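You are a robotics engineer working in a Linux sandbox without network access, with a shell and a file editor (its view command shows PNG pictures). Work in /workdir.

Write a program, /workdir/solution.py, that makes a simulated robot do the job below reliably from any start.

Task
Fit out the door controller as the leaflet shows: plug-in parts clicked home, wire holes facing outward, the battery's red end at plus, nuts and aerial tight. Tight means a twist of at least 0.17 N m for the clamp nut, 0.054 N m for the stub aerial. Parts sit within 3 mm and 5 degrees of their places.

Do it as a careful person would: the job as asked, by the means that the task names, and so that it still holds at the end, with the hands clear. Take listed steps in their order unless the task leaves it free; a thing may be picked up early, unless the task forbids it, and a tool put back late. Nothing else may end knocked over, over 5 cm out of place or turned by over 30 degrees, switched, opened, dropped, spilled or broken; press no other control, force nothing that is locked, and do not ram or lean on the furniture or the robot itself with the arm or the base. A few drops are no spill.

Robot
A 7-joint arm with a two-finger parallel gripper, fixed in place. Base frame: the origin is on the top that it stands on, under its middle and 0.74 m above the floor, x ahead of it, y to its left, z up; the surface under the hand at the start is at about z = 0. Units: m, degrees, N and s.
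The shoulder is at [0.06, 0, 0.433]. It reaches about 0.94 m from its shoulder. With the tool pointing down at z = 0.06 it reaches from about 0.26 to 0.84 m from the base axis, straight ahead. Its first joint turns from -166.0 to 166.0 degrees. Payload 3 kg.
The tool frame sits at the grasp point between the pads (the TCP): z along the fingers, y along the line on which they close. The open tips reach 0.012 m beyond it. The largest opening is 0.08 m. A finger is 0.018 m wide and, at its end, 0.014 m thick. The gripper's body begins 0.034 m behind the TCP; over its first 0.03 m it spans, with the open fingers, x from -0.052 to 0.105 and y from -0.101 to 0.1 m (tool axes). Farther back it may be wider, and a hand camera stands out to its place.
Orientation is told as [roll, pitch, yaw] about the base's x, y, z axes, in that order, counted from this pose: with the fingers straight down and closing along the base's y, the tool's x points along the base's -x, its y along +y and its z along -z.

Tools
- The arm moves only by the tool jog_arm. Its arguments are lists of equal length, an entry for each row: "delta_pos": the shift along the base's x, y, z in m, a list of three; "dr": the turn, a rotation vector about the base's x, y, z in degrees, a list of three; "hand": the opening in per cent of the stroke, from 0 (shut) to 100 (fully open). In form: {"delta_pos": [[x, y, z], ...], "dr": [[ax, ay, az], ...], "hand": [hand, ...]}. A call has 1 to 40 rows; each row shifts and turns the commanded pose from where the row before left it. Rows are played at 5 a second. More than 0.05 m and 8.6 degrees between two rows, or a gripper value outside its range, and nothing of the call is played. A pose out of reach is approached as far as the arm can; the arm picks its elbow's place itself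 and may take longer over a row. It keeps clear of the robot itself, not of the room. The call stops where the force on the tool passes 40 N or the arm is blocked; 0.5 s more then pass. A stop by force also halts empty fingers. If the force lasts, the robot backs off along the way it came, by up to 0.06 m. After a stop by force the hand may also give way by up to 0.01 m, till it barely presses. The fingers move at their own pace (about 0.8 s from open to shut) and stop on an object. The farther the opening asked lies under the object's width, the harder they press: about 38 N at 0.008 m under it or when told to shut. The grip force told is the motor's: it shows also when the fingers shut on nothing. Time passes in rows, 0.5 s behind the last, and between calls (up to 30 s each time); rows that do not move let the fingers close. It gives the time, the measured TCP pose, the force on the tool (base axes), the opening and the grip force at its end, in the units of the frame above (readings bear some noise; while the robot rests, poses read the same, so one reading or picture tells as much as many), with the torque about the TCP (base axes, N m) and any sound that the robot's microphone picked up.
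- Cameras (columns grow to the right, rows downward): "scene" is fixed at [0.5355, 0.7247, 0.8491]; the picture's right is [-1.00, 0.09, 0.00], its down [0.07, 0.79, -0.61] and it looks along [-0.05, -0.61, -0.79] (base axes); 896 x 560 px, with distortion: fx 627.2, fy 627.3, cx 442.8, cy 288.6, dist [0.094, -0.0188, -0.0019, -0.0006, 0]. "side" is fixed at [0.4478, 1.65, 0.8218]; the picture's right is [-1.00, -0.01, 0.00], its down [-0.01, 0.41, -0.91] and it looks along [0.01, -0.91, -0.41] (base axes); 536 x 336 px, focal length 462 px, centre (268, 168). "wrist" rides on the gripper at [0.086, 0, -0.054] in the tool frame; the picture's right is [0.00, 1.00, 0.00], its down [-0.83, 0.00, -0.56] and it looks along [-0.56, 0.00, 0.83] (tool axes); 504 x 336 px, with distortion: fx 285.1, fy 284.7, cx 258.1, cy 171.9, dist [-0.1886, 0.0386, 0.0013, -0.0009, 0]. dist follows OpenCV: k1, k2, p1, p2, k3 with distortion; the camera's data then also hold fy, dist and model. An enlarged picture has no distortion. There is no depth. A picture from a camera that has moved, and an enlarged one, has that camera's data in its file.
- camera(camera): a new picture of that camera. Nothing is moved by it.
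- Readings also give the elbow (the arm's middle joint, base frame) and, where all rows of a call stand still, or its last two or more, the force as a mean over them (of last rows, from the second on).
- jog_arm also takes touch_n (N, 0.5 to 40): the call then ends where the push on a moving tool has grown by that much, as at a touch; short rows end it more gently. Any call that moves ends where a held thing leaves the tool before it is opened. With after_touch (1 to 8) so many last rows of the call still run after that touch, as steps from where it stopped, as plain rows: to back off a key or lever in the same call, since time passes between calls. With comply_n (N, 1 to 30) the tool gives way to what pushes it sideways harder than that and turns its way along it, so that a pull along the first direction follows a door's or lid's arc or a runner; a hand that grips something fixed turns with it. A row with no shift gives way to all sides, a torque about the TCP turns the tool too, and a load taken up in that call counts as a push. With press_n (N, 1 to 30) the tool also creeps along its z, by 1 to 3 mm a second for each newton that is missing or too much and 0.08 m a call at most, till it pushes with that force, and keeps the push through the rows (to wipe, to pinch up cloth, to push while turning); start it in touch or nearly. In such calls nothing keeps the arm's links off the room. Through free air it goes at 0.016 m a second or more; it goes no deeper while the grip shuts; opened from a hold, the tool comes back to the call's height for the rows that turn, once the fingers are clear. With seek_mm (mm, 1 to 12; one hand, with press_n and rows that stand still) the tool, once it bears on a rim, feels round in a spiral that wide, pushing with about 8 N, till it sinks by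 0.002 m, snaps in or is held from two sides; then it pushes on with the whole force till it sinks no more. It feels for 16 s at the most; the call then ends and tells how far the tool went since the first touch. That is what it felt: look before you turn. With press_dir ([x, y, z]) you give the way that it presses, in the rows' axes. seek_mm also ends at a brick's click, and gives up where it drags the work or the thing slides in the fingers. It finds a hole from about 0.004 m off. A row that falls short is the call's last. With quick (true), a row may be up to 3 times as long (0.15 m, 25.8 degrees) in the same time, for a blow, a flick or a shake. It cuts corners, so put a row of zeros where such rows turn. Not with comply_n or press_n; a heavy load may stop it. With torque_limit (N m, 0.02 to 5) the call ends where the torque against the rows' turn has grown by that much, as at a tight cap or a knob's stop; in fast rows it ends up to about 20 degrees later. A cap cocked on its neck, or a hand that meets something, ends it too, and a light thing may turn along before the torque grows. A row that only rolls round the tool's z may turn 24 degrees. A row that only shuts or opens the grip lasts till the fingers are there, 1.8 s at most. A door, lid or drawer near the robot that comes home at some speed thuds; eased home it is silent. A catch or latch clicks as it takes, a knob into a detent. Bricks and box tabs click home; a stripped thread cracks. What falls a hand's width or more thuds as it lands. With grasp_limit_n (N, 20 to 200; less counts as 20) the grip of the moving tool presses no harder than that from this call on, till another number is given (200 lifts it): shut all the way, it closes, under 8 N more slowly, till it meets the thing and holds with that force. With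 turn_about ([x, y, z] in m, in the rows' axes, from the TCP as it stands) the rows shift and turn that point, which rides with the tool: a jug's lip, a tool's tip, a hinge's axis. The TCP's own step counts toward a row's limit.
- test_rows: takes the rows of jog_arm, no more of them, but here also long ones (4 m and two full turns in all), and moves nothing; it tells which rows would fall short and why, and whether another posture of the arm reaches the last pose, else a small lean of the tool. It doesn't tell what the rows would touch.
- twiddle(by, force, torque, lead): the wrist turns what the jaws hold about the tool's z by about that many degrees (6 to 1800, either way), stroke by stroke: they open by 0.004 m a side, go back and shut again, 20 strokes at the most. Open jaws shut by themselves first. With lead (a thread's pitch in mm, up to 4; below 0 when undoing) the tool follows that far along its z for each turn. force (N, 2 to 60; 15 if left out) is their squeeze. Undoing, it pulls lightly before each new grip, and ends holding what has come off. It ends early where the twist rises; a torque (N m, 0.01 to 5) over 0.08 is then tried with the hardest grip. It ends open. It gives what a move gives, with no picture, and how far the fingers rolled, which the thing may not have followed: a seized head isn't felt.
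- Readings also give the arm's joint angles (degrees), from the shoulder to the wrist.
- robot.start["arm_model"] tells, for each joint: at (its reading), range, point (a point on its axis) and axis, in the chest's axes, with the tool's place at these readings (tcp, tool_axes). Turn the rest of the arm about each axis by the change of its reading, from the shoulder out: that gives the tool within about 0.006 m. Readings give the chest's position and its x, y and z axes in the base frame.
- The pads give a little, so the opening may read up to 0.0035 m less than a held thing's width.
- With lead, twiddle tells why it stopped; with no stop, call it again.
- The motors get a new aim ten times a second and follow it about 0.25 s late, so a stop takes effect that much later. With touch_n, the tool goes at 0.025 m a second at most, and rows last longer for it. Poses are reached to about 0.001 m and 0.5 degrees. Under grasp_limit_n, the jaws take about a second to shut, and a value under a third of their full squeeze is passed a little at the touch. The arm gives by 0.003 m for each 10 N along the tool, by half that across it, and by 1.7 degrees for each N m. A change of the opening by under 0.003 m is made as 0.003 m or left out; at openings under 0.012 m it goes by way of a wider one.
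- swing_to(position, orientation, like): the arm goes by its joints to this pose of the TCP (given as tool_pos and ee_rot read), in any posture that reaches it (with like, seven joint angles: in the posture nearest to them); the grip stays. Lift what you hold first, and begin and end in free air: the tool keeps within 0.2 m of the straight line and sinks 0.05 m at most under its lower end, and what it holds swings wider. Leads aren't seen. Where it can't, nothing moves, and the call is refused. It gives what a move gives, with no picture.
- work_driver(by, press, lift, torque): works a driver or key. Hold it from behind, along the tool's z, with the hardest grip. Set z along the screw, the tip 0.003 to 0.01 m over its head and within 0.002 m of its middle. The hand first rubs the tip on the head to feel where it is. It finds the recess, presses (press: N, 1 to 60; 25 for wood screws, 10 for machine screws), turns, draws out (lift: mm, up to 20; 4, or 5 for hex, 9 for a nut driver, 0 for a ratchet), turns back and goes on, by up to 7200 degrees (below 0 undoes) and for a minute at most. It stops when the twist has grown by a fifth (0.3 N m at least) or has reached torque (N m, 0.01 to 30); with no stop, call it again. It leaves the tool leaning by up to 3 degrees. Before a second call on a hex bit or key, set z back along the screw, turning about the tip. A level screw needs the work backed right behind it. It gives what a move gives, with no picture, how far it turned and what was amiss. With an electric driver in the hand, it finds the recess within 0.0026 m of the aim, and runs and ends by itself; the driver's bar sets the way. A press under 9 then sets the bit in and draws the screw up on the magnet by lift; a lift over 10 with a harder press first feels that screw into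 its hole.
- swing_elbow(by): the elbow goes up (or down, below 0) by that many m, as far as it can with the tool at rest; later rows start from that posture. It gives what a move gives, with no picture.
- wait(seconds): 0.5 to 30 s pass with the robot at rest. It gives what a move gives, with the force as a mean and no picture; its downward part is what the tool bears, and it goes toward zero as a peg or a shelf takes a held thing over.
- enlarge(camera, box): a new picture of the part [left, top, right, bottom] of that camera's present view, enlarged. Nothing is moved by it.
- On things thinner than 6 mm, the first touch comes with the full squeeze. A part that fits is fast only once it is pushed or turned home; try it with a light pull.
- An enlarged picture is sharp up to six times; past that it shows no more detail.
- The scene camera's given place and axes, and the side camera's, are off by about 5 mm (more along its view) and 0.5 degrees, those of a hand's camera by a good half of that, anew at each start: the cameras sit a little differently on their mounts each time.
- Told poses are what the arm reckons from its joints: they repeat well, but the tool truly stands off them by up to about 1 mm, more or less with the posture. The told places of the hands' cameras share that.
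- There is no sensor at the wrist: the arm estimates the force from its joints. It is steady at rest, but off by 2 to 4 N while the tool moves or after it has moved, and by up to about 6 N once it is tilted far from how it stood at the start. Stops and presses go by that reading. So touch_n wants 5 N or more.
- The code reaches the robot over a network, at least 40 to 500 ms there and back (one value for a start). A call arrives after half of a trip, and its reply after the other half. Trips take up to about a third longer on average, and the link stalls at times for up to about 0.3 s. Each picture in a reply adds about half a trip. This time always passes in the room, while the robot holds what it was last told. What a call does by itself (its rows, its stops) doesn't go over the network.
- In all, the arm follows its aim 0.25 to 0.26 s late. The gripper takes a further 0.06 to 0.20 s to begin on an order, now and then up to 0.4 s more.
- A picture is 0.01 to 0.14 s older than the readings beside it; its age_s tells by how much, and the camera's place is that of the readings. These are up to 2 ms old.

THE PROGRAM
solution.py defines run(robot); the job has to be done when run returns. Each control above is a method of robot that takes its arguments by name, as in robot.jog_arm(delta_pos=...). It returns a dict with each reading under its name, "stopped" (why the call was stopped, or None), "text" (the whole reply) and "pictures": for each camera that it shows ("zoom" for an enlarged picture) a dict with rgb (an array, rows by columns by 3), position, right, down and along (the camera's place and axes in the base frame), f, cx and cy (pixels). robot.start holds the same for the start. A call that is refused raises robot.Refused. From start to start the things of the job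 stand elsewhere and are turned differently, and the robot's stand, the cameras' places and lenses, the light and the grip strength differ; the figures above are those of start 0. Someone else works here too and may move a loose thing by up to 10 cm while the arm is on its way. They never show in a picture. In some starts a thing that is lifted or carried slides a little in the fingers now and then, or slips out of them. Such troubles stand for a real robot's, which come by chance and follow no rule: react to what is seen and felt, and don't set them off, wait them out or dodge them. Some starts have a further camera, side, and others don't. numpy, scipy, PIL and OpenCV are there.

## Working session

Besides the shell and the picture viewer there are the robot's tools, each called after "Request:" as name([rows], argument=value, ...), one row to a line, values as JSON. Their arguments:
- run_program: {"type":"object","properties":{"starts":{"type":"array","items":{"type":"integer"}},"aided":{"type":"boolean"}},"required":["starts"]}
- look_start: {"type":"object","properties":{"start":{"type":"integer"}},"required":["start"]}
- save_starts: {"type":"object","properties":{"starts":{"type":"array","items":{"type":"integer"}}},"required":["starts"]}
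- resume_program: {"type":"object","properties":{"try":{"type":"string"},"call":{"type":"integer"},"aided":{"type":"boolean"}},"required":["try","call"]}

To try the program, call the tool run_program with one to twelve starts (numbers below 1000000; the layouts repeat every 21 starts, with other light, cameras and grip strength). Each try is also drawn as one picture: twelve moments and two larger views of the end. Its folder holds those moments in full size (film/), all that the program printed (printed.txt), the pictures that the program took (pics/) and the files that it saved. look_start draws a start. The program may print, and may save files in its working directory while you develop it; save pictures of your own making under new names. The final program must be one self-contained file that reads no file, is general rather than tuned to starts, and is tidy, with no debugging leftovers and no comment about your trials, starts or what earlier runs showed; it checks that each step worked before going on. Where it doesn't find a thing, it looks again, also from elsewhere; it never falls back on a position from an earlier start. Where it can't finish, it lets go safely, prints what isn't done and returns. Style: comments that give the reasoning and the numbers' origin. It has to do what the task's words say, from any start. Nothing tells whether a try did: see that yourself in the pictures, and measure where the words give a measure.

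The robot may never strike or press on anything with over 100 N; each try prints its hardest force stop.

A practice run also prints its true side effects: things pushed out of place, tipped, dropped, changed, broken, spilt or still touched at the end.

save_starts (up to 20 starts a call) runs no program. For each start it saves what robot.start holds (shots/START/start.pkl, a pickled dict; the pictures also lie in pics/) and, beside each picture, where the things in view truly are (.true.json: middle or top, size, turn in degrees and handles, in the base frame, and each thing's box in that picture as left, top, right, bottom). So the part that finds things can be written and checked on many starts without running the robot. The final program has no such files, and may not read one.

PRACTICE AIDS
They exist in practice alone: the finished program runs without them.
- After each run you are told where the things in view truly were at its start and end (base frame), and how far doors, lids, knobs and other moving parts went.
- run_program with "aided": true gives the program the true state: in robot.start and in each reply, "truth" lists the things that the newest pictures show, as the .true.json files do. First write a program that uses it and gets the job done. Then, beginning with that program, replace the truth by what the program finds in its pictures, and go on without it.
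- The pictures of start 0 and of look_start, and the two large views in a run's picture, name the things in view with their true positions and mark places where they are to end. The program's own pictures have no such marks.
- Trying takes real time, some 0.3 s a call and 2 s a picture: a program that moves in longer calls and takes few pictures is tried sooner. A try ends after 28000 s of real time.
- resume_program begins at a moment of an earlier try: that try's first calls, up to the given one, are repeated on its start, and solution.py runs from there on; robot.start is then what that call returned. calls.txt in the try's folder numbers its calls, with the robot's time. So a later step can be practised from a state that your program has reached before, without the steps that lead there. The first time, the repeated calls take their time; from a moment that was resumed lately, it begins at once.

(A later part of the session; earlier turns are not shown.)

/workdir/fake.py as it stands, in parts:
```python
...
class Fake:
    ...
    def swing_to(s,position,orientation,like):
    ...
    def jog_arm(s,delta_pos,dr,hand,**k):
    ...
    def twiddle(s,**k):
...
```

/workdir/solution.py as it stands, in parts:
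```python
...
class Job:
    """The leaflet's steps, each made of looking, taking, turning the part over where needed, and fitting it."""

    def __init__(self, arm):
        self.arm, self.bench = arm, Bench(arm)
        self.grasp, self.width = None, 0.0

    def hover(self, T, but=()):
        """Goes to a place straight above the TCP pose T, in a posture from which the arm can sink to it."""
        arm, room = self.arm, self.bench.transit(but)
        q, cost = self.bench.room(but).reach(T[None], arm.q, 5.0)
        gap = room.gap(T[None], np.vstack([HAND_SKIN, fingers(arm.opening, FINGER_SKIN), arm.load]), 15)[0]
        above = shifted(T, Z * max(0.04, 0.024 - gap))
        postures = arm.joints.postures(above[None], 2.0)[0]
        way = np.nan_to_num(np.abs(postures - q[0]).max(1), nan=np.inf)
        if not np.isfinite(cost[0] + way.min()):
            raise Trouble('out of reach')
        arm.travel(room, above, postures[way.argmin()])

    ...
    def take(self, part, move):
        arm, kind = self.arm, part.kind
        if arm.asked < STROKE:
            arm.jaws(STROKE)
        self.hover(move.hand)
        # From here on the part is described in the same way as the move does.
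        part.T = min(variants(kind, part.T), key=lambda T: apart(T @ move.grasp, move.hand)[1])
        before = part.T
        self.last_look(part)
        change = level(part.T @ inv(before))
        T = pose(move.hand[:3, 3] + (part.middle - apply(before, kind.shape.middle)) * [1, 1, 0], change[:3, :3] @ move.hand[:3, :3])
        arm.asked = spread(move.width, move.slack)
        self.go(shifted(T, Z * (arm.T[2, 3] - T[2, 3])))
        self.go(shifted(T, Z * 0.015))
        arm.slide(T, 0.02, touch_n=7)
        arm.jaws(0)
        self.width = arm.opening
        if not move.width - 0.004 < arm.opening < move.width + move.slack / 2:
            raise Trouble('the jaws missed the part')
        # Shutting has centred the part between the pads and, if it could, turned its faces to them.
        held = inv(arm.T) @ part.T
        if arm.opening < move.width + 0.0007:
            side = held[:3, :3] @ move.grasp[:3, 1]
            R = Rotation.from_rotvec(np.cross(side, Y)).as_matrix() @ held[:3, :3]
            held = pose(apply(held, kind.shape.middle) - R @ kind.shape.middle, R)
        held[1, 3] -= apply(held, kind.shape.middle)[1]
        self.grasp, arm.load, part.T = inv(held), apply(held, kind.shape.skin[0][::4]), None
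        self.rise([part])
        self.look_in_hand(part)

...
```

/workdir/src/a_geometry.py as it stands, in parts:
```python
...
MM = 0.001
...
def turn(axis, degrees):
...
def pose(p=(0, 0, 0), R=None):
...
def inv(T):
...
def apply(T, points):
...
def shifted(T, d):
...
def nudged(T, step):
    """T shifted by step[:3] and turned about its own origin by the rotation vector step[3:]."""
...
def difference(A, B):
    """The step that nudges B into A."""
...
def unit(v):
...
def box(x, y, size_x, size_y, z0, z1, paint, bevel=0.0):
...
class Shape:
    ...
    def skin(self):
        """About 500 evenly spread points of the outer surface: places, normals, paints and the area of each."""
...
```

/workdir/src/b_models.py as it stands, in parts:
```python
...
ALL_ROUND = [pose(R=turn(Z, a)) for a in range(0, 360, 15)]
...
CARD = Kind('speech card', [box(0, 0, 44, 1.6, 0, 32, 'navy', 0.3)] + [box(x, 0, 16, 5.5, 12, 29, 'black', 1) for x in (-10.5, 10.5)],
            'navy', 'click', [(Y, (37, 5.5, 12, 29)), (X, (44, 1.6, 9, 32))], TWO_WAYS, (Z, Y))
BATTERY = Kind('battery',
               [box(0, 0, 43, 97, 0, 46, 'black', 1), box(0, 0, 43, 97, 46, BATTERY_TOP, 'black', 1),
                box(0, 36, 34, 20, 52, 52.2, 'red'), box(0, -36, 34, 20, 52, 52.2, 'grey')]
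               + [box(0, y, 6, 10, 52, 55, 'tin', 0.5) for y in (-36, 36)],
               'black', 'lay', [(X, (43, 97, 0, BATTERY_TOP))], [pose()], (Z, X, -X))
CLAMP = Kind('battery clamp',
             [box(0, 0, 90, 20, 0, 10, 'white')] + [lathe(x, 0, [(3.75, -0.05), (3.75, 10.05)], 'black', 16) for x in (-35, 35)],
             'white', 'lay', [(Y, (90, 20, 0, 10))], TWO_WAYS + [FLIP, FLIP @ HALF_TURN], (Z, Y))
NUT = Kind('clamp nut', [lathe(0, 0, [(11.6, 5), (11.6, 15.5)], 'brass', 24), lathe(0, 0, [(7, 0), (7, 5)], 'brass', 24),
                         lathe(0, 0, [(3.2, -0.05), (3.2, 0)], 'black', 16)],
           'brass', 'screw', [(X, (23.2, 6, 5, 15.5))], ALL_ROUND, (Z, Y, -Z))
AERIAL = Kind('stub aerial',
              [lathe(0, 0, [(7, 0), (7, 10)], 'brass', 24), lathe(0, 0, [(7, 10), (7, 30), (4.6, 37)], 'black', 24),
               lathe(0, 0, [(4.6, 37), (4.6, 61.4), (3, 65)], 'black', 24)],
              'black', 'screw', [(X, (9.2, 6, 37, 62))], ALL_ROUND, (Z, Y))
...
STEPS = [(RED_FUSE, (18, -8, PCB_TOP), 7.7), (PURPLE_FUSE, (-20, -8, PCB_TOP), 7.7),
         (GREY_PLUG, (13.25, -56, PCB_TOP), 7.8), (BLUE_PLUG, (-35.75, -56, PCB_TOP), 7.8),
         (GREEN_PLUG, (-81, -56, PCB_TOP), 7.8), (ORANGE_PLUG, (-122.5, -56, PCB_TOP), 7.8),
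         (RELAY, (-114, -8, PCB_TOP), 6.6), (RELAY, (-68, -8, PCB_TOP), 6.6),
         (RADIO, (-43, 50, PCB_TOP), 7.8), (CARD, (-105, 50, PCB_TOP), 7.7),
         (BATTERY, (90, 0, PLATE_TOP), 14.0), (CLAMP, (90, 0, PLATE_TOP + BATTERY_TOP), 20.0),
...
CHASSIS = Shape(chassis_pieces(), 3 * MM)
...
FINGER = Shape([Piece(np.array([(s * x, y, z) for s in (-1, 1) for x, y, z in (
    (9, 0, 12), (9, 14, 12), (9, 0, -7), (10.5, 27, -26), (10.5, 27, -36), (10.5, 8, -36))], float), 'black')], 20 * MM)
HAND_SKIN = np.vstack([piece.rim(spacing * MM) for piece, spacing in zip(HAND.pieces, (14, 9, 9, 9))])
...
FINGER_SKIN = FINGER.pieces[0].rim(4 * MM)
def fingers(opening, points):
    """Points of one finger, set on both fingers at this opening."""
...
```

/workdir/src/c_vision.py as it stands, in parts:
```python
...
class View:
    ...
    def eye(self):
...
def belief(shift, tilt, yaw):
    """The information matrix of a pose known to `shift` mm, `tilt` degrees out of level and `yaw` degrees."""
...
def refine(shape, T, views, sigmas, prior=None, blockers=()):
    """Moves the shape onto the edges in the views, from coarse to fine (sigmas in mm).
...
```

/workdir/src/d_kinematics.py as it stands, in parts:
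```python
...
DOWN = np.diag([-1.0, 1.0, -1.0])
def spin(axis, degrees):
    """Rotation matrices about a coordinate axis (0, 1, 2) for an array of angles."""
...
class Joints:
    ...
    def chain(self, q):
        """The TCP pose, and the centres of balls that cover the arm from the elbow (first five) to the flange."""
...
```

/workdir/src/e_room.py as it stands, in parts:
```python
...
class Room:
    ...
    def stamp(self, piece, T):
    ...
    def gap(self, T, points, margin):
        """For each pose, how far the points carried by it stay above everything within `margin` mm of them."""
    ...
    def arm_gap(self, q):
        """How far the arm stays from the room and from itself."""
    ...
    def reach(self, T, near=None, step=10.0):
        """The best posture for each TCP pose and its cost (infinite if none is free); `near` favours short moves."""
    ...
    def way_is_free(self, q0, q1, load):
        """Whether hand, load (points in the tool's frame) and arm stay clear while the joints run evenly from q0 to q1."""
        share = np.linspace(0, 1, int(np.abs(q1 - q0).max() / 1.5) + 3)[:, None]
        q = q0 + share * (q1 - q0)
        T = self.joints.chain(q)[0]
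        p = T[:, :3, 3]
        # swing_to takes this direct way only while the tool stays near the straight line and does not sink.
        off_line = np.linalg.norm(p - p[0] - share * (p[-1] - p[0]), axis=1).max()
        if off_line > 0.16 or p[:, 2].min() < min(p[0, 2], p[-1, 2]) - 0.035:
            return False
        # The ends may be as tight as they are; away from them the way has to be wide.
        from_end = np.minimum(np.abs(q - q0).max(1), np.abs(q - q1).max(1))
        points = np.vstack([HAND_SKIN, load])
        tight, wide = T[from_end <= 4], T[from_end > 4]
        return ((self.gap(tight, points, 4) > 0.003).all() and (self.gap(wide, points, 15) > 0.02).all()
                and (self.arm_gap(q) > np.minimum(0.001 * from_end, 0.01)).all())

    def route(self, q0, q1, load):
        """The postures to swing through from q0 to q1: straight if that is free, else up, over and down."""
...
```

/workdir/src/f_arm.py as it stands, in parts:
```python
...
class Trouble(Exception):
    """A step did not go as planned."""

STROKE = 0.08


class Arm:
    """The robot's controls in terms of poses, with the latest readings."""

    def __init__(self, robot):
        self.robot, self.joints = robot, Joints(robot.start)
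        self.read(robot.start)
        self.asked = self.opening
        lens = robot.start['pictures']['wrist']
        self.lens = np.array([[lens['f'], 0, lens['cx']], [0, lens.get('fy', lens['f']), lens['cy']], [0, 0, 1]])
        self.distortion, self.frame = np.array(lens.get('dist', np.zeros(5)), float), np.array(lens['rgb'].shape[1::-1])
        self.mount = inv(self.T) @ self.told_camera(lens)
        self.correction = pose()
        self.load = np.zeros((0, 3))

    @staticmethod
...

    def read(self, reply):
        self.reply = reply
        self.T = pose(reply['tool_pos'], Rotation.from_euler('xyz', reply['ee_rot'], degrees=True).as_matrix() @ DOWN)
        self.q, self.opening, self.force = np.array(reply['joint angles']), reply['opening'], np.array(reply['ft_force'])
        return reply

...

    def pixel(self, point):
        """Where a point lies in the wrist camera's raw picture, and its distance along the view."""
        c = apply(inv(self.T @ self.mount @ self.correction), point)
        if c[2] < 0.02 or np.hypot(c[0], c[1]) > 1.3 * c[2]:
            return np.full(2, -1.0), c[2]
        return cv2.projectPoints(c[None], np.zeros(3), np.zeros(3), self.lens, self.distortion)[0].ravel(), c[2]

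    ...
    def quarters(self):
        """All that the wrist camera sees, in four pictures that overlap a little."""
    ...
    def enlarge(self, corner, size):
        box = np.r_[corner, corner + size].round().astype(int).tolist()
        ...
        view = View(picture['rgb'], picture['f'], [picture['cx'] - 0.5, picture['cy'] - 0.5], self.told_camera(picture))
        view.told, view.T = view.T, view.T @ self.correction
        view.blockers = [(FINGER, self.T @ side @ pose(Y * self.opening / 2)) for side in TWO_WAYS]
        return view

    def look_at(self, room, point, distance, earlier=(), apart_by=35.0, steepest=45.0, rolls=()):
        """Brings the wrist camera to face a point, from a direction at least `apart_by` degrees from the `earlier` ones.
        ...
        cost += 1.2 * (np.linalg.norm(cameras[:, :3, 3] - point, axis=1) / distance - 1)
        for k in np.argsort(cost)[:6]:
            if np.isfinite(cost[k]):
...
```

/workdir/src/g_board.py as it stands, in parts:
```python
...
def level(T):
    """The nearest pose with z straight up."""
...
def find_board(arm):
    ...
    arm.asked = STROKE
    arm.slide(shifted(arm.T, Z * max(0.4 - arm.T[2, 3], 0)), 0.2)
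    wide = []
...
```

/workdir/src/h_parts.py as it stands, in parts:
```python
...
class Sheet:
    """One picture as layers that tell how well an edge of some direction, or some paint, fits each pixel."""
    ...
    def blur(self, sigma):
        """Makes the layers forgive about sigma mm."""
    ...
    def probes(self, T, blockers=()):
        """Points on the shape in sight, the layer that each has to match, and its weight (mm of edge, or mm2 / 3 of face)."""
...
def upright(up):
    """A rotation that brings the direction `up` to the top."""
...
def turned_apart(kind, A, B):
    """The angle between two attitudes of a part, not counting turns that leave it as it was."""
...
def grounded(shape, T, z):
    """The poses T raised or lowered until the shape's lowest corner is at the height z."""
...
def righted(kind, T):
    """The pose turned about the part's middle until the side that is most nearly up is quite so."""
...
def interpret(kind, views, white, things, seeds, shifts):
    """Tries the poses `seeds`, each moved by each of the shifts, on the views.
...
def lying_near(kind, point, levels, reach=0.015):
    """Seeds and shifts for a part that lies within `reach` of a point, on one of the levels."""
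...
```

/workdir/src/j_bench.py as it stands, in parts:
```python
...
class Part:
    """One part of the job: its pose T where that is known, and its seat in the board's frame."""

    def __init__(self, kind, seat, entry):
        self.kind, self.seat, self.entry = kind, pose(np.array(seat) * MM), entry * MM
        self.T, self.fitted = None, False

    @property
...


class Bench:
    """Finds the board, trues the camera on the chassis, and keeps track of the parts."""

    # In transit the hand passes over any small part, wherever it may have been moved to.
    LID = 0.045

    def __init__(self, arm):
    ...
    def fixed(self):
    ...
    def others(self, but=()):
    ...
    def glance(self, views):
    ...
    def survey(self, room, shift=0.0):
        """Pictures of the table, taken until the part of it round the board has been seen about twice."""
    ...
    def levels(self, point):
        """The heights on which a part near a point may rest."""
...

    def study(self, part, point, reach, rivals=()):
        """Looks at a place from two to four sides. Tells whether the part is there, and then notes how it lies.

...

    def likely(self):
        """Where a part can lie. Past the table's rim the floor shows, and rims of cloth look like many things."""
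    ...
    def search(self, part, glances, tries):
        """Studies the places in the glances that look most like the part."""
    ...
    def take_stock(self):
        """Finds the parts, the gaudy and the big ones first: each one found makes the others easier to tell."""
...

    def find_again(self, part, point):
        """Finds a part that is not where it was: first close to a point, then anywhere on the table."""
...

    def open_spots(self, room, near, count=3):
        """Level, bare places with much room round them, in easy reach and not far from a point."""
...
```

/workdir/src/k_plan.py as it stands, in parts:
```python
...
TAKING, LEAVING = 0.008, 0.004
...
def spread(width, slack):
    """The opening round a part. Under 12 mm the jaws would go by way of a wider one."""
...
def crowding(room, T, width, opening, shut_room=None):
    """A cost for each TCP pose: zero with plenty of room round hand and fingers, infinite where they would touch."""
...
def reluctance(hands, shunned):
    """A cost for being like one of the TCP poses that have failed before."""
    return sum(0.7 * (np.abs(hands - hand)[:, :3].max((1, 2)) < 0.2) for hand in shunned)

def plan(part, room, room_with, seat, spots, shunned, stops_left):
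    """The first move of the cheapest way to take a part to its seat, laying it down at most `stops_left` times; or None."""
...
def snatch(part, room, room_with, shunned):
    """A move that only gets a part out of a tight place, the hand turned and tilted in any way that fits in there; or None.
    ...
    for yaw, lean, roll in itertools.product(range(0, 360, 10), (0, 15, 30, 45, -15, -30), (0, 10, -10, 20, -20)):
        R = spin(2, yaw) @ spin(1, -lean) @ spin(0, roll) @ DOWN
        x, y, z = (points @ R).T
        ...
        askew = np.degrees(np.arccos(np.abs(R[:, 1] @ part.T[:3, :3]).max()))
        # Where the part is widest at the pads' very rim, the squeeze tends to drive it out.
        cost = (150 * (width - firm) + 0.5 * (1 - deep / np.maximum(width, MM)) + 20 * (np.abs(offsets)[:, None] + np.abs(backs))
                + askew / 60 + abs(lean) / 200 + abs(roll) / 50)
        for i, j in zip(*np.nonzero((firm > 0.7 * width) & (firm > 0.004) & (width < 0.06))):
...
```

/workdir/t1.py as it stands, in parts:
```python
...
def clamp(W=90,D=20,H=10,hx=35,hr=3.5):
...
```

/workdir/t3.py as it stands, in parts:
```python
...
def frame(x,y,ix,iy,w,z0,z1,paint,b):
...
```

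```bash
cd /workdir && python3 - <<'E'
p='src/k_plan.py';s=open(p).read()
s=s.replace("R = spin(2, yaw) @ spin(1, -lean) @ spin(0, roll) @ DOWN","R = spin(2, yaw) @ spin(1, lean) @ spin(0, roll) @ DOWN")
s=s.replace("+ askew / 60 + abs(lean)","+ askew * shape.radius + abs(lean)")
s=s.replace("        # Where the part is widest at the pads' very rim, the squeeze tends to drive it out.\n","        # Where the part is widest at the pads' very rim, the squeeze tends to drive it out; a long one swings wide as it turns.\n")
s=s.replace("return sum(0.7 * (np.abs(hands - hand)[:, :3].max((1, 2)) < 0.2) for hand in shunned)","return sum(0.7 * (np.abs(hands - hand) < [0.2, 0.2, 0.2, 0.012]).all((1, 2)) for hand in shunned)")
open(p,'w').write(s)

p='src/e_room.py';s=open(p).read()
s=s.replace('''        points = np.vstack([HAND_SKIN, load])
        tight, wide = T[from_end <= 4], T[from_end > 4]
        return ((self.gap(tight, points, 4) > 0.003).all() and (self.gap(wide, points, 15) > 0.02).all()
                and (self.arm_gap(q) > np.minimum(0.001 * from_end, 0.01)).all())
''','''        points, arm = np.vstack([HAND_SKIN, load]), self.arm_gap(q)
        tight, wide = self.gap(T[from_end <= 4], points, 4), self.gap(T[from_end > 4], points, 15)
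        return ((tight > min(tight[0] - 0.002, 0.003)).all() and (wide > 0.02).all()
                and (arm > np.minimum(min(arm[0] - 0.002, 0) + 0.001 * from_end, 0.01)).all())

    def low_route(self, q0, q1, load):
        """Postures from q0 to q1 that keep the load low and over the table, in case it slips out; None if they are not free."""
        legs = int(np.abs(q1 - q0).max() / 30) + 1
        share = np.linspace(0, 1, 8 * legs + 1)[:, None]
        even = q0 + share * (q1 - q0)
        T = self.joints.chain(even)[0]
        # The hand turns as evenly running joints would turn it, but goes straight, only keeping its distance from the robot.
        line = (T[0, :3, 3] + share * (T[-1, :3, 3] - T[0, :3, 3]) - self.joints.shoulder)[:, :2]
        out = np.linalg.norm(line, axis=1)
        T[:, :2, 3] = self.joints.shoulder[:2] + line * np.maximum(min(out[0], out[-1], 0.38) / out, 1)[:, None]
        ends = T[[0, -1], 2, 3]
        T[:, 2, 3] = ndimage.maximum_filter1d(T[:, 2, 3] + 0.032 - self.gap(T, np.vstack([HAND_SKIN, load]), 15), 17)
        found = self.joints.postures(T[::8], 2.0)
        way = found[np.arange(legs + 1), np.nan_to_num(((found - even[::8, None]) ** 2).sum(-1), nan=np.inf).argmin(1)]
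        # Straight up at the start, or straight down at the end, only where that is more than a little.
        first, last = T[[0, -1], 2, 3] - ends < 0.012
        way = np.vstack([q0, way[int(first):legs + 1 - int(last)], q1])
        if np.isfinite(way).all() and all(np.abs(b - a).max() < 75 and self.way_is_free(a, b, load) for a, b in zip(way, way[1:])):
            return way[1:]
        return None
''')
open(p,'w').write(s)

p='src/f_arm.py';s=open(p).read()
s=s.replace('''STROKE = 0.08
''','''class Slipped(Trouble):
    """The part has left the fingers."""


STROKE = 0.08
GIVE = 0.3 * MM  # how far the arm gives along the tool for each newton
''')
s=s.replace('''    """The robot's controls in terms of poses, with the latest readings."""
''','''    """The robot's controls in terms of poses, with the latest readings.

    T is the TCP's measured pose; aim is the commanded one, which rows start from. T wanders round it by some tenths of a mm.
    """
''')
s=s.replace('''        self.read(robot.start)
        self.asked = self.opening
''','''        self.load, self.clicked = np.zeros((0, 3)), False
        self.read(robot.start)
        self.asked = self.opening
''')
s=s.replace('''        self.correction = pose()
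        self.load = np.zeros((0, 3))
''','''        self.correction = pose()
''')
a=s.index("    def read(self, reply):");b=s.index("    def pixel(")
s=s[:a]+'''    def read(self, reply, aim=None):
        """Takes in the reply to a move that was aimed at a pose. Gives why it ended early, or an empty text."""
        self.T = pose(reply['tool_pos'], Rotation.from_euler('xyz', reply['ee_rot'], degrees=True).as_matrix() @ DOWN)
        self.q, self.opening = np.array(reply['joint angles']), reply['opening']
        self.clicked |= 'snap' in str(reply.get('heard'))
        self.stopped = reply.get('stopped') or 'out of reach' * ('out of reach' in reply.get('text', ''))
        self.aim = self.T if self.stopped or aim is None else aim
        if len(self.load) and self.asked == 0 and ('left the tool' in self.stopped or self.opening < 0.002):
            raise Slipped('the part slipped out of the fingers')
        return self.stopped

    def slide(self, T, speed=0.025, **options):
        """A straight move at the opening last asked for. Gives why it ended early, or an empty text."""
        start, step = self.aim, difference(T, self.aim)
        # Five rows a second, and at most 6 degrees in a row.
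        count = int(np.clip(np.ceil(max(np.linalg.norm(step[:3]) * 5 / speed, np.degrees(np.linalg.norm(step[3:])) / 6)), 1, 40))
        self.read(self.robot.jog_arm(delta_pos=[(step[:3] / count).tolist()] * count, dr=[np.degrees(step[3:] / count).tolist()] * count,
                                     hand=[float(np.clip(100 * self.asked / STROKE, 0, 100))] * count, **options), T)
        if 'as much as was asked' in self.stopped and step[:3].any():
            # After a touch the commanded pose stays on the line, as far along as the tool got.
            self.aim = nudged(start, step * ((self.T - start)[:3, 3] @ step[:3]) / (step[:3] @ step[:3]))
        return self.stopped

    def jaws(self, opening):
        self.asked = opening
        self.slide(self.aim)

    def sink(self, T, force, speed=0.025):
        """Feels its way down to T. Gives the height that is left."""
        left = np.inf
        # The estimated force can mistake the joints' friction for a touch, but hardly twice at one height.
        for _ in range(4):
            before, stopped = left, self.slide(T, speed, touch_n=force)
            left = self.T[2, 3] - T[2, 3]
            if not stopped or left < MM or before - left < 0.7 * MM:
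                break
        return left

    def push(self, T, force):
        """Presses down towards T with about that force, and eases off again. Gives the height that is left."""
        # A stop comes 0.3 s late; at 8 mm/s that is 8 N more.
        if not self.slide(shifted(T, -Z * (MM + force * GIVE)), 0.008, touch_n=min(force, 40)):
            left = self.T[2, 3] - T[2, 3]
            self.slide(shifted(self.aim, Z * (self.T[2, 3] - self.aim[2, 3])), 0.05)
            return left
        return self.T[2, 3] - T[2, 3]

    def outline(self):
        """Points of the fingers and of what they hold, in the tool's frame."""
        return np.vstack([fingers(self.opening, FINGER_SKIN[::2]), self.load])

    def headroom(self, room, T):
        """How far the hand has to rise from T to be well over everything."""
        return 0.024 - room.gap(T[None], np.vstack([HAND_SKIN, self.outline()]), 15)[0]

    def rise(self, room, least=0.0):
        """Straight up, by `least` or as far as it takes to be well over everything."""
        height = max(least, self.headroom(room, self.T))
        if height > 0.004 and self.slide(shifted(self.aim, Z * height), touch_n=32) not in ('', 'out of reach'):
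            raise Trouble('the hand is held back')

    def swing(self, T, q):
        angles = Rotation.from_matrix(T[:3, :3] @ DOWN).as_euler('xyz', degrees=True)
        try:
            self.read(self.robot.swing_to(position=T[:3, 3].tolist(), orientation=angles.tolist(), like=q.tolist()), T)
        except self.robot.Refused:
            # The same way in short straight pieces, with the arm picking its elbow's place itself.
            between = np.linspace(self.q, q, int(np.abs(q - self.q).max() / 10) + 2)[1:-1]
            for U in (*self.joints.chain(between)[0], T):
                if self.slide(U, 0.06):
                    break
        if self.stopped:
            raise Trouble(f'stopped on the way: {self.stopped}')

    def travel(self, room, T, q):
        """Through free air to the TCP pose T, in the posture q. Tells whether there is a way."""
        self.rise(room)
        way = room.low_route(self.q, q, self.outline()) if len(self.load) else None
        if way is None:
            way = room.route(self.q, q, self.outline())
        if way is not None:
            for posture in way[:-1]:
                self.swing(self.joints.chain(posture)[0], posture)
            self.swing(T, q)
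        return way is not None

'''+s[b:]
s=s.replace('''        view.told, view.T = view.T, view.T @ self.correction
''','''        view.told, view.T = view.T, view.T @ self.correction
        # The arm goes on settling by up to 1 mm after a move, so the camera's pose is the newest news of the tool's.
        self.T = view.told @ inv(self.mount)
''')
a=s.index("        for k in np.argsort(cost)[:6]:")
s=s[:a]+'''        return any(self.travel(room, T[k], q[k]) for k in np.argsort(cost)[:6] if np.isfinite(cost[k]))
'''
open(p,'w').write(s)

p='src/g_board.py';s=open(p).read()
s=s.replace("arm.slide(shifted(arm.T, Z * max(0.4 - arm.T[2, 3], 0)), 0.2)","arm.slide(shifted(arm.aim, Z * max(0.4 - arm.T[2, 3], 0)), 0.2)")
open(p,'w').write(s)

p='src/j_bench.py';s=open(p).read()
s=s.replace('''    """One part of the job: its pose T where that is known, and its seat in the board's frame."""
''','''    """One part of the job: its seat in the board's frame, and its pose T if that is known, else the place to look first."""
''')
s=s.replace('''        self.T, self.fitted = None, False
''','''        self.T, self.last, self.tight, self.fitted = None, None, False, False

    def lose(self, point):
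        self.T, self.last = None, point
''')
s=s.replace('''    # In transit the hand passes over any small part, wherever it may have been moved to.
    LID = 0.045
''','''    # Free moves keep 20 mm over this height, and so pass over any small part, wherever it may have been moved to.
    LID = 0.028
''')
a=s.index("    def study(");b=s.index("    def likely(")
s=s[:a]+'''    def study(self, part, point, reach, rivals=(), seat=None):
        """Looks at a place from two to four sides. Tells whether the part is there, and then notes how it lies.

        rivals are other kinds of part that might be taken for it. With a seat, it is looked for standing in that.
        """
        arm, kind, room, views = self.arm, part.kind, self.transit([part]), []
        things, part.T = self.fixed() + self.others([part]), None

        def guesses(sort):
            if seat is None:
                return lying_near(sort, point, self.levels(point), reach)
            return [seat], np.outer(np.arange(0, part.entry, 1.5 * MM), Z)

        # A part shows half or more of its edges, and a gaudy one its paint; pale paint looks much like the board.
        least = np.array([0.42, -0.15 if kind.pale or kind is CARD else 0.25])
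        for count in (2, 3, 4):
            while len(views) < count:
                earlier = [view.eye - point for view in views]
                if not (arm.look_at(room, point, 0.22, earlier, 40) or arm.look_at(room, point, 0.25, earlier, 12)):
                    break
                views.append(arm.photo(point, 1.3 * kind.shape.radius + reach))
            if not views:
                return False
            T, score, lead, shares = interpret(kind, views, self.white, things, *guesses(kind))
            if (shares > least + 0.08).all() and lead > 20 * len(views) or len(views) < count or (shares < least - 0.12).any():
                break
            point = apply(T, kind.shape.middle)
        if (shares > least).all() and all(interpret(rival, views, self.white, things, *guesses(rival))[1] < score for rival in rivals):
            part.T = T
        return part.T is not None

    def off_seat(self, part):
        """How far a part is beside its seat and above it (m), and turned from it (degrees)."""
        seat = self.board @ part.seat
        offset = part.middle - apply(seat, part.kind.shape.middle)
        angle = np.degrees(np.arccos(min(part.T[2, 2], 1))) if part.kind.same is ALL_ROUND else turned_apart(part.kind, part.T, seat)
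        return np.hypot(*offset[:2]), offset[2], angle

'''+s[b:]
a=s.index("    def find_again(");b=s.index("    def open_spots(")
s=s[:a]+'''    def find_again(self, part):
        """Finds a part: in its seat if it was last near that, then round its last place, then anywhere on the table."""
        arm, seat = self.arm, self.board @ part.seat
        middle = apply(seat, part.kind.shape.middle)
        if part.last is not None:
            if np.linalg.norm((part.last - middle)[:2]) < 0.04 and self.study(part, middle, 0.008, seat=seat):
                return True
            point = np.r_[part.last[:2], 0.02]
            arm.jaws(STROKE)
            if arm.look_at(self.transit(), point, 0.36, steepest=20) or arm.look_at(self.transit(), point, 0.36):
                if self.search(part, self.glance(arm.quarters()), 3):
                    return True
        return any(self.search(part, self.glance(self.survey(self.transit(), shift)), 6) for shift in (0.0, 0.06))

    def avoid(self, point):
        """Keeps away from a place where the hand met something that is not known."""
        self.cluttered.stamp(box(0, 0, 30, 30, 0, point[2] / MM, 'dark'), pose(point * [1, 1, 0]))

'''+s[b:]
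open(p,'w').write(s)
E
cat > src/m_job.py <<'E'


# ---------------------------------------------------------------- handling the parts

def shares(kind, T, view, white, things):
    """The share of a part's edges that a view shows at the pose T, and the likeness of its paint."""
    sheet = Sheet(view, white, things, kind.shape, apply(T, kind.shape.middle))
    sheet.blur(0.4)
    return sheet.shares(sheet.probes(T, things), T)


class Hold:
    """A part between the pads, and its pose T in the tool's frame.

    One picture tells little about the distance from the camera, so T comes from where the part lay when it was
    taken. Later pictures are only compared with the first one, to see whether it has slid since.
    """

    def __init__(self, arm, white, part, squarely):
        self.arm, self.white, self.part, self.kind, self.width, self.seen = arm, white, part, part.kind, arm.opening, None
        shape, lay = self.kind.shape, inv(arm.T) @ part.T
        # Shutting has turned the part's faces to the pads and centred it between them.
        across = pose(R=upright(Y))
        self.T = inv(across) @ righted(self.kind, across @ lay)
        self.T[1, 3] -= apply(self.T, shape.middle)[1]
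        arm.load = np.vstack([apply(T, np.vstack([shape.corners[::3], shape.skin[0][::5]])) for T in (lay, self.T)])
        if squarely:
            view = self.photo()
            self.T = self.fit(view, self.T, (0.3, 0.3, 0.3, 0.7, 0.7, 0.7), (1, 0.8, 0.6, 0.4, 0.3, 0.3))
            self.seen = self.fit(view, self.T)
            self.edges = self.share(view, self.seen)

    @property
    def grasp(self):
        return inv(self.T)

    def photo(self):
        return self.arm.photo(apply(self.arm.T @ self.T, self.kind.shape.middle), self.kind.shape.radius + 0.008)

    def fit(self, view, T, doubt=(2, 0.3, 2, 1, 6, 1), sigmas=(1.5, 1.2, 1, 0.8, 0.6, 0.4, 0.3, 0.25, 0.2, 0.2)):
        """doubt is in mm and degrees, in the tool's axes: the pads fix the part across the jaws, along them it can slide and turn."""
        tool = self.arm.T
        axes = np.kron(np.eye(2), tool[:3, :3])
        prior = axes @ np.diag((np.array(doubt) * np.repeat([MM, np.pi / 180], 3)) ** -2.0) @ axes.T
        return inv(tool) @ refine(self.kind.shape, tool @ T, [view], sigmas, (tool @ T, prior))[0]

    def share(self, view, T):
        return shares(self.kind, self.arm.T @ T, view, self.white, [])[0]

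    def check(self):
        """Looks whether the part has slid between the pads, and follows it. Tells whether its pose is known."""
        if self.seen is None:
            return False
        view, corners = self.photo(), self.kind.shape.corners
        seen = self.fit(view, self.seen)
        edges = self.share(view, seen)
        if edges < self.edges - 0.15:
            # A longer slide, which goes the way of gravity, needs a better start.
            down = unit(-self.arm.T[2, :3] * [1, 0, 1])
            tries = [self.fit(view, pose(down * slid * MM, turn(Y, angle)) @ self.seen) for slid in (0, 3, 6) for angle in (-12, 0, 12)]
            best = max(tries, key=lambda T: self.share(view, T))
            if self.share(view, best) > edges + 0.08:
                seen, edges = best, self.share(view, best)
        # Other light alone moves the fit by up to about 0.7 mm.
        if np.linalg.norm(apply(seen, corners) - apply(self.seen, corners), axis=1).max() > 0.8 * MM:
            self.T, self.seen = seen @ inv(self.seen) @ self.T, seen
        return edges > 0.3


class Job:
    """The leaflet's steps, each made of looking, taking, turning the part over where needed, and fitting it."""

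    # Places to try where a part misses its seat (mm): along the camera's view, which is the least sure, and across it.
    PECKS = ((0, 0), (1.5, 0), (-1.5, 0), (0, 1.3), (0, -1.3), (3, 0), (-3, 0))
    # The twist to tighten with, about 1.5 times what the task asks for (N m), and the thread's pitch (mm).
    THREADS = {NUT: (0.26, 1.0), AERIAL: (0.085, 0.7)}

    def __init__(self, arm):
        self.arm, self.bench, self.hold = arm, Bench(arm), None
        # The opening that the jaws last shut from, and so can go back to.
        self.loose = STROKE

    def transit(self):
        return self.bench.transit([self.hold.part] if self.hold else [])

    def hover(self, T):
        """Goes to a place straight above the TCP pose T, in a posture from which the arm can sink to it."""
        arm, room = self.arm, self.transit()
        q, cost = self.bench.room().reach(T[None], arm.q, 5.0)
        above = shifted(T, Z * max(0.03, arm.headroom(room, T)))
        postures = arm.joints.postures(above[None], 2.0)[0]
        way = np.nan_to_num(np.abs(postures - q[0]).max(1), nan=np.inf)
        if not (np.isfinite(cost[0] + way.min()) and arm.travel(room, above, postures[way.argmin()])):
            raise Trouble('no way for the arm')

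    def come_down(self, T, force=8):
        """Sideways till the hand is over T, then down to it. Gives the height that is left."""
        over = shifted(T, Z * (self.arm.aim[2, 3] - T[2, 3]))
        if self.arm.slide(over, 0.04):
            raise Trouble(f'stopped: {self.arm.stopped}')
        return self.arm.sink(T, force)

    def look_again(self, part, views):
        """Checks with one more picture that the part lies as it did, and refines its pose."""
        bench, kind = self.bench, part.kind
        things = bench.fixed() + bench.others([part])
        views.append(self.arm.photo(part.middle, kind.shape.radius + 0.01))
        prior = np.diag(np.r_[2 * MM, 2 * MM, 0.4 * MM, np.radians([0.8, 0.8, 3])] ** -2.0)
        T = refine(kind.shape, part.T, views, (1.5, 1.2, 1, 0.8, 0.6, 0.5, 0.4, 0.3, 0.3), (part.T, prior), things)[0]
        edges, paint = shares(kind, T, views[-1], bench.white, things)
        if edges < 0.33 or paint < -0.25:
            part.lose(part.middle)
            raise Trouble('the part is not where it was')
        part.T = T

    def take(self, part, move):
        """Shuts the jaws on the part."""
        arm, kind, views = self.arm, part.kind, []
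        arm.jaws(move.opening)
        self.hover(move.hand)
        # From here on the part is described in the same way as the move does.
        part.T = planned = move.hand @ inv(move.grasp)
        self.look_again(part, views)
        change = level(part.T @ inv(planned))[:3, :3]
        shift = (part.middle - apply(planned, kind.shape.middle)) * [1, 1, 0]
        left = self.come_down(pose(move.hand[:3, 3] + shift, change @ move.hand[:3, :3]), 7)
        if arm.stopped:
            arm.slide(shifted(arm.aim, Z * 0.5 * MM))
        if left > 0.003:
            part.lose(part.middle)
            raise Trouble('the fingers met something above the part')
        self.look_again(part, views)
        self.loose = move.opening
        arm.jaws(0)
        # The pads' give makes the opening read up to 3.5 mm less than the part is wide.
        least, most = (move.width, move.width + 0.002) if move.goal is not None else (kind.shape.size.min(), move.opening - 0.002)
        if not max(least - 0.004, 0.002) < arm.opening < most:
            part.lose(part.middle)
            raise Trouble('the jaws missed the part')
        self.hold = Hold(arm, self.bench.white, part, move.goal is not None)
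        part.lose(part.middle)

    def let_go(self, slack):
        """Opens the jaws a little, and rises clear."""
        arm, hold = self.arm, self.hold
        arm.load, self.hold = np.zeros((0, 3)), None
        hold.part.lose(apply(arm.T @ hold.T, hold.kind.shape.middle))
        arm.jaws(max(spread(hold.width + MM, slack), arm.asked))
        arm.rise(self.bench.room([hold.part], hold.part.last[2] + hold.kind.shape.size.max() / 2 - 0.015), 0.02)

    def parking(self):
        """A TCP pose that sets the part on open ground about as it is held, and the ground's height."""
        arm, room = self.arm, self.bench.room()
        lean = np.degrees(np.arcsin(arm.T[2, 0]))
        points = np.vstack([fingers(arm.opening, FINGER.corners) + MM * Z, arm.load])
        hands, grounds, costs = [], [], []
        for (rank, spot), share, yaw in itertools.product(enumerate(self.bench.open_spots(room, arm.T[:3, 3])), (1, 0.6, 0.3, 0), range(0, 360, 30)):
            R = spin(2, yaw) @ spin(1, lean * share) @ DOWN
            hands.append(pose(spot - Z * (points @ R[2]).min(), R))
            grounds.append(spot[2])
            costs.append(0.1 * rank + abs(lean) * (1 - share) / 30)
        hands = np.array(hands)
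        costs += crowding(room, hands, arm.opening, spread(arm.opening, TAKING)) + room.reach(hands, arm.q)[1]
        return hands[costs.argmin()], grounds[costs.argmin()]

    def put(self, move=None):
        """Lays the part on open ground, as the move has it or else just as it is held, and looks how it has settled."""
        arm, hold = self.arm, self.hold
        shape, planned = hold.kind.shape, move is not None and move.goal is not None
        arm.rise(self.transit(), 0.02)
        T, ground = (move.goal @ move.grasp, apply(move.goal, shape.corners)[:, 2].min()) if planned else self.parking()
        self.hover(T)
        doubt = 0.008
        if hold.check() and planned:
            # If the part has turned between the pads, the hand makes up for as much of that as the table lets it.
            room, hand = self.bench.room(), T
            error = np.degrees(difference(move.goal, hand @ hold.T)[3:] @ hand[:3, 1])
            for R in [turn(hand[:3, 1], error * share) for share in (1, 0.6, 0.3, 0)] + [upright(-hand[:3, 2])]:
                T = grounded(shape, pose(hand[:3, 3], R @ hand[:3, :3]) @ hold.T, ground) @ hold.grasp
                if np.isfinite(crowding(room, shifted(T, Z * MM)[None], hold.width, spread(hold.width, TAKING))[0]):
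                    break
            doubt = 0.003
        left = self.come_down(shifted(T, Z * doubt), 6) + doubt
        if not arm.stopped:
            left = arm.sink(shifted(T, -Z * doubt), 5, 0.008) - doubt
        if left > doubt + 0.003:
            self.bench.avoid(apply(arm.T @ hold.T, shape.middle))
            raise Trouble('something is in the way of the part')
        arm.slide(shifted(arm.aim, Z * 0.4 * MM))
        self.let_go(TAKING)
        self.bench.study(hold.part, hold.part.last, 0.015)

    def line_up(self, seat):
        """Brings the part close over its seat, and measures both from there. Gives the seat as seen."""
        arm, bench, hold = self.arm, self.bench, self.hold
        arm.rise(self.transit(), 0.02)
        self.hover(seat @ hold.grasp)
        self.check_hold(seat)
        if self.come_down(shifted(seat @ hold.grasp, Z * (hold.part.entry + 0.008))) > 0.003:
            raise Trouble('something is in the way of the part')
        self.check_hold(seat)
        views = [arm.photo(seat[:3, 3], radius) for radius in (0.03, 0.07)]
        blockers = bench.others() + [(hold.kind.shape, arm.T @ hold.T)]
        # What the arm reckons of its pose is off by up to 1 mm, differently in each posture.
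        prior = bench.board, belief(0.7, 0.15, 0.15)
        board = refine(CHASSIS, bench.board, views, (1.2, 1, 0.8, 0.6, 0.4, 0.3, 0.3, 0.25), prior, blockers)[0]
        return board @ inv(bench.board) @ seat

    def check_hold(self, seat):
        """Makes sure that the part, as it is held now, can still go into its seat."""
        hold, room = self.hold, self.bench.room()
        known = hold.check()
        T = shifted(seat @ hold.grasp, Z * 0.002)[None]
        free = np.isfinite(crowding(room, T, hold.width, spread(hold.width, LEAVING - MM)) + room.reach(T)[1])[0]
        on_axis = hold.T[2, 2] < -np.cos(np.radians(3)) and np.hypot(*hold.grasp[:2, 3]) < 1.5 * MM
        if not (known and free and (on_axis or hold.kind.fixing != 'screw')):
            raise Trouble('the part has slid too far between the pads')

    def push_home(self, T, hard):
        """Pushes the part down till the hand is at T. Tells whether it is home, or a nut or the aerial on its thread."""
        arm, part = self.arm, self.hold.part
        if part.kind.fixing == 'screw':
            # On its thread's tip a part stands 4 mm or more lower than beside it.
            return arm.push(T, 6) < part.entry - 0.0024
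        if part.kind.fixing == 'lay':
            left = arm.push(T, 10)
            return left < 0.002 or left < part.entry - 0.002 and arm.push(T, 20) < 0.002
        arm.clicked = False
        # Only a part that has found the socket's mouth gets the full force, unless nothing else has helped.
        for force in (14, 24, 34, 45):
            left = arm.push(T, force)
            if arm.clicked or force > 20 and left > 0.004 and not hard:
                break
        return arm.clicked

    def enter(self, seat):
        """Gets the part home or onto its thread, trying round about where it misses. Gives the seat as felt."""
        arm, hold = self.arm, self.hold
        for hard, (along, across) in itertools.product((False, True), self.PECKS):
            side = unit((seat @ hold.grasp)[:3, 1] * [1, 1, 0])
            tried = shifted(seat, (along * np.cross(Z, side) + across * side) * MM)
            arm.slide(shifted(tried @ hold.grasp, Z * max(arm.aim[2, 3] - (tried @ hold.grasp)[2, 3], hold.part.entry + 0.002)), touch_n=10)
            if self.push_home(tried @ hold.grasp, hard):
                return tried
            out = max((tried @ hold.grasp)[2, 3] + hold.part.entry, arm.T[2, 3]) + 0.003
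            if arm.slide(shifted(arm.aim, Z * (out - arm.aim[2, 3])), touch_n=30):
                self.let_go(LEAVING)
                raise Trouble('the part is stuck')
            self.check_hold(seat)
        raise Trouble('the part does not go in')

    def screw(self, seat):
        """Turns the part down its thread. Tells whether the twist rose to what is asked for."""
        arm, hold = self.arm, self.hold
        torque, pitch = self.THREADS[hold.kind]
        home = seat[:3, 3] + Z * hold.grasp[2, 3]
        left, arm.load, arm.asked = arm.T[2, 3] - home[2], np.zeros((0, 3)), spread(hold.width, 0.012)
        # A nut takes six turns and the aerial three. The hand wanders as it works, so it is set true after every two.
        for _ in range(6):
            reply = arm.robot.twiddle(by=720, force=20, torque=torque, lead=pitch)
            arm.read(reply)
            left -= pitch * MM * reply['fingers rolled'] / 360
            arm.slide(pose(home + Z * max(left, 0), upright(-arm.T[:3, 2]) @ arm.T[:3, :3]), touch_n=10)
            if 'rose to the torque' in reply['text']:
                return True
        return False

    def seat(self, seat, standing_in):
        """Fits the held part, which may stand in its seat already."""
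        arm, hold = self.arm, self.hold
        part, screws = hold.part, hold.kind.fixing == 'screw'
        if standing_in and (screws or self.push_home(shifted(arm.aim, Z * (seat - arm.T @ hold.T)[2, 3]), True)):
            seat = shifted(seat, (arm.T @ hold.T - seat)[:3, 3] * [1, 1, 0])
        else:
            seat = self.enter(self.line_up(seat))
        part.tight = screws and self.screw(seat)
        self.let_go(LEAVING)
        if part.kind.fixing == 'click':
            part.T, part.fitted = self.bench.board @ part.seat, True

    def choose(self, part, shunned, stops):
        """The next move for a part; where it cannot be got at, one that takes a neighbour out of the way."""
        bench = self.bench
        room, room_with, seat = bench.room([part]), bench.room(), bench.board @ part.seat
        setting = part, room, room_with, seat, bench.open_spots(room, seat[:3, 3]), shunned
        move = plan(*setting, stops) or stops < 3 and plan(*setting, 3)
        if not move or np.sum(reluctance(move.hand[None], shunned)) > 0:
            move = snatch(part, room, room_with, shunned) or move
        if move:
            return part, move
        loose = [other for other in bench.parts if other.T is not None and not other.fitted and other is not part]
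        for other in sorted(loose, key=lambda other: np.linalg.norm(other.middle - part.middle))[:3]:
            move = np.linalg.norm(other.middle - part.middle) < 0.13 and snatch(other, bench.room([other]), room_with, shunned)
            if move:
                return other, move
        part.lose(part.middle)
        raise Trouble('there is no way to take the part')

    def recover(self, trouble):
        """Gets the hand free and empty after trouble: what it holds is laid down, never let fall."""
        arm = self.arm
        for attempt in range(4):
            try:
                if self.hold and isinstance(trouble, Slipped):
                    self.hold.part.lose(arm.T[:3, 3])
                    arm.load, self.hold = np.zeros((0, 3)), None
                    self.loose = 0
                if self.hold is None:
                    if arm.asked == 0:
                        arm.jaws(self.loose)
                    arm.rise(self.transit(), 0.02)
                elif attempt < 2 and 'held back' not in str(trouble):
                    self.put()
                else:
                    arm.sink(shifted(arm.aim, -Z * arm.aim[2, 3]), 6)
                    arm.slide(shifted(arm.aim, Z * 0.5 * MM))
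                    self.let_go(LEAVING)
                return
            except Trouble as more:
                trouble = more

    def fit(self, part):
        """Brings one part to its seat, whatever happens to it on the way."""
        bench, shunned, stops = self.bench, [], 3
        for _ in range(16):
            try:
                if part.T is None and not bench.find_again(part):
                    return
                beside, above, angle = bench.off_seat(part)
                standing_in = beside < 0.0025 and above < part.entry - MM and angle < 7
                if standing_in and abs(above) < 0.002 and (part.tight or part.kind.fixing == 'lay' and angle < 3):
                    part.T, part.fitted = bench.board @ part.seat, True
                    return
                taken, move = self.choose(part, shunned, stops)
                shunned.append(move.hand)
                self.take(taken, move)
                if move.seats:
                    self.seat(move.goal, standing_in)
                else:
                    self.put(move)
                    stops = 3 if move.goal is None else max(stops - 1, 0)
                shunned.pop()
                if part.fitted:
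                    return
            except Trouble as trouble:
                print(f'{part.kind.name}: {trouble}')
                self.recover(trouble)
                stops = 3

    def work(self):
        """Goes through the leaflet's steps; what would not go in its turn gets a second chance at the end."""
        parts = self.bench.parts
        self.bench.take_stock()
        # The clamp goes onto the battery, and the nuts onto the clamp.
        needs = {CLAMP: BATTERY, NUT: CLAMP}
        for part in parts + parts:
            if not part.fitted and all(other.fitted for other in parts if other.kind is needs.get(part.kind)):
                self.fit(part)
        self.arm.rise(self.transit(), 0.2 - self.arm.T[2, 3])


def run(robot):
    job = None
    try:
        job = Job(Arm(robot))
        job.work()
    except (Trouble, robot.Refused) as trouble:
        print(f'Stopped: {trouble}')
        if job:
            job.recover(trouble)
    missing = [part.kind.name for part in job.bench.parts if not part.fitted] if job else [kind.name for kind, *_ in STEPS]
    print('Not done: ' + ', '.join(missing) if missing else 'All parts are fitted.')
E
cat fk.py; cat dv.py | head -20
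```

```text
"run solution.py on the fake robot: fk.py start"
from ds import *
from fake import Fake
import sys,runpy
n=int(sys.argv[1]);p=[p for p in logs() if num(p)==n][0];L,B,corr=load(p);R=pickle.load(open(p.replace('log.pkl','fit.pkl'),'rb'));parts=[]
for t,T in zip(L['parts'],R):
    k=KINDS[t['name']];T=T.copy();T[:3,3]+=np.array(t['centre'])-apply(T,k.shape.middle);parts.append((k,grounded(k.shape,T,max(t['foot_top_z'][0],0) if t['tilt']%90==0 else apply(T,k.shape.corners)[:,2].min())))
f=Fake(n,parts);d=f'tmp/fk{n}';os.system(f'rm -rf {d};mkdir -p {d}');os.chdir(d)
runpy.run_path('/workdir/solution.py')['run'](f);print(f.calls,f.pics,round(f.t),f.hits)
"dev helpers: load the sources, views from logs, overlays"
import glob,pickle,os,time
for _f in sorted(glob.glob('/workdir/src/*.py')): exec(compile(open(_f).read(),_f,'exec'))
from mont import mont
def campose(pic):
    U,_,V=np.linalg.svd(np.array([pic['right'],pic['down'],pic['along']]).T); return pose(pic['position'],U@V)
def mkview(pic,corr=np.eye(4),off=0.5):
    return View(pic['rgb'],pic['f'],[pic['cx']-off,pic['cy']-off],campose(pic)@corr)
def overlay(view,items,k=2,edges=False,gamma=0.7,crop=None):
    im=(255*(view.rgb/255.)**gamma).astype(np.uint8)[:,:,::-1]
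    im=cv2.resize(im,None,fx=k,fy=k,interpolation=cv2.INTER_CUBIC)
    f=lambda p:tuple(np.round(((p+0.5)*k-0.5)*16).astype(int).tolist())
    if edges:
        for p,w in zip(view.edges[0],view.edges[2]): cv2.circle(im,f(p),0,(0,int(255*w),255),-1,shift=4)
    for it in items:
        sh,T=it[:2]; i=sh.visible(T,view,it[2] if len(it)>2 else ())
        a=view.project(apply(T,sh.points[i]-sh.strokes[i]*.3));b=view.project(apply(T,sh.points[i]+sh.strokes[i]*.3))
        for p,q in zip(a,b): cv2.line(im,f(p),f(q),(255,0,255) if len(it)<4 else it[3],1,cv2.LINE_AA,4)
    if crop is not None:
        c=(view.project(crop[0])*k).astype(int); r=int(crop[1]*view.scale(crop[0])*k)
```

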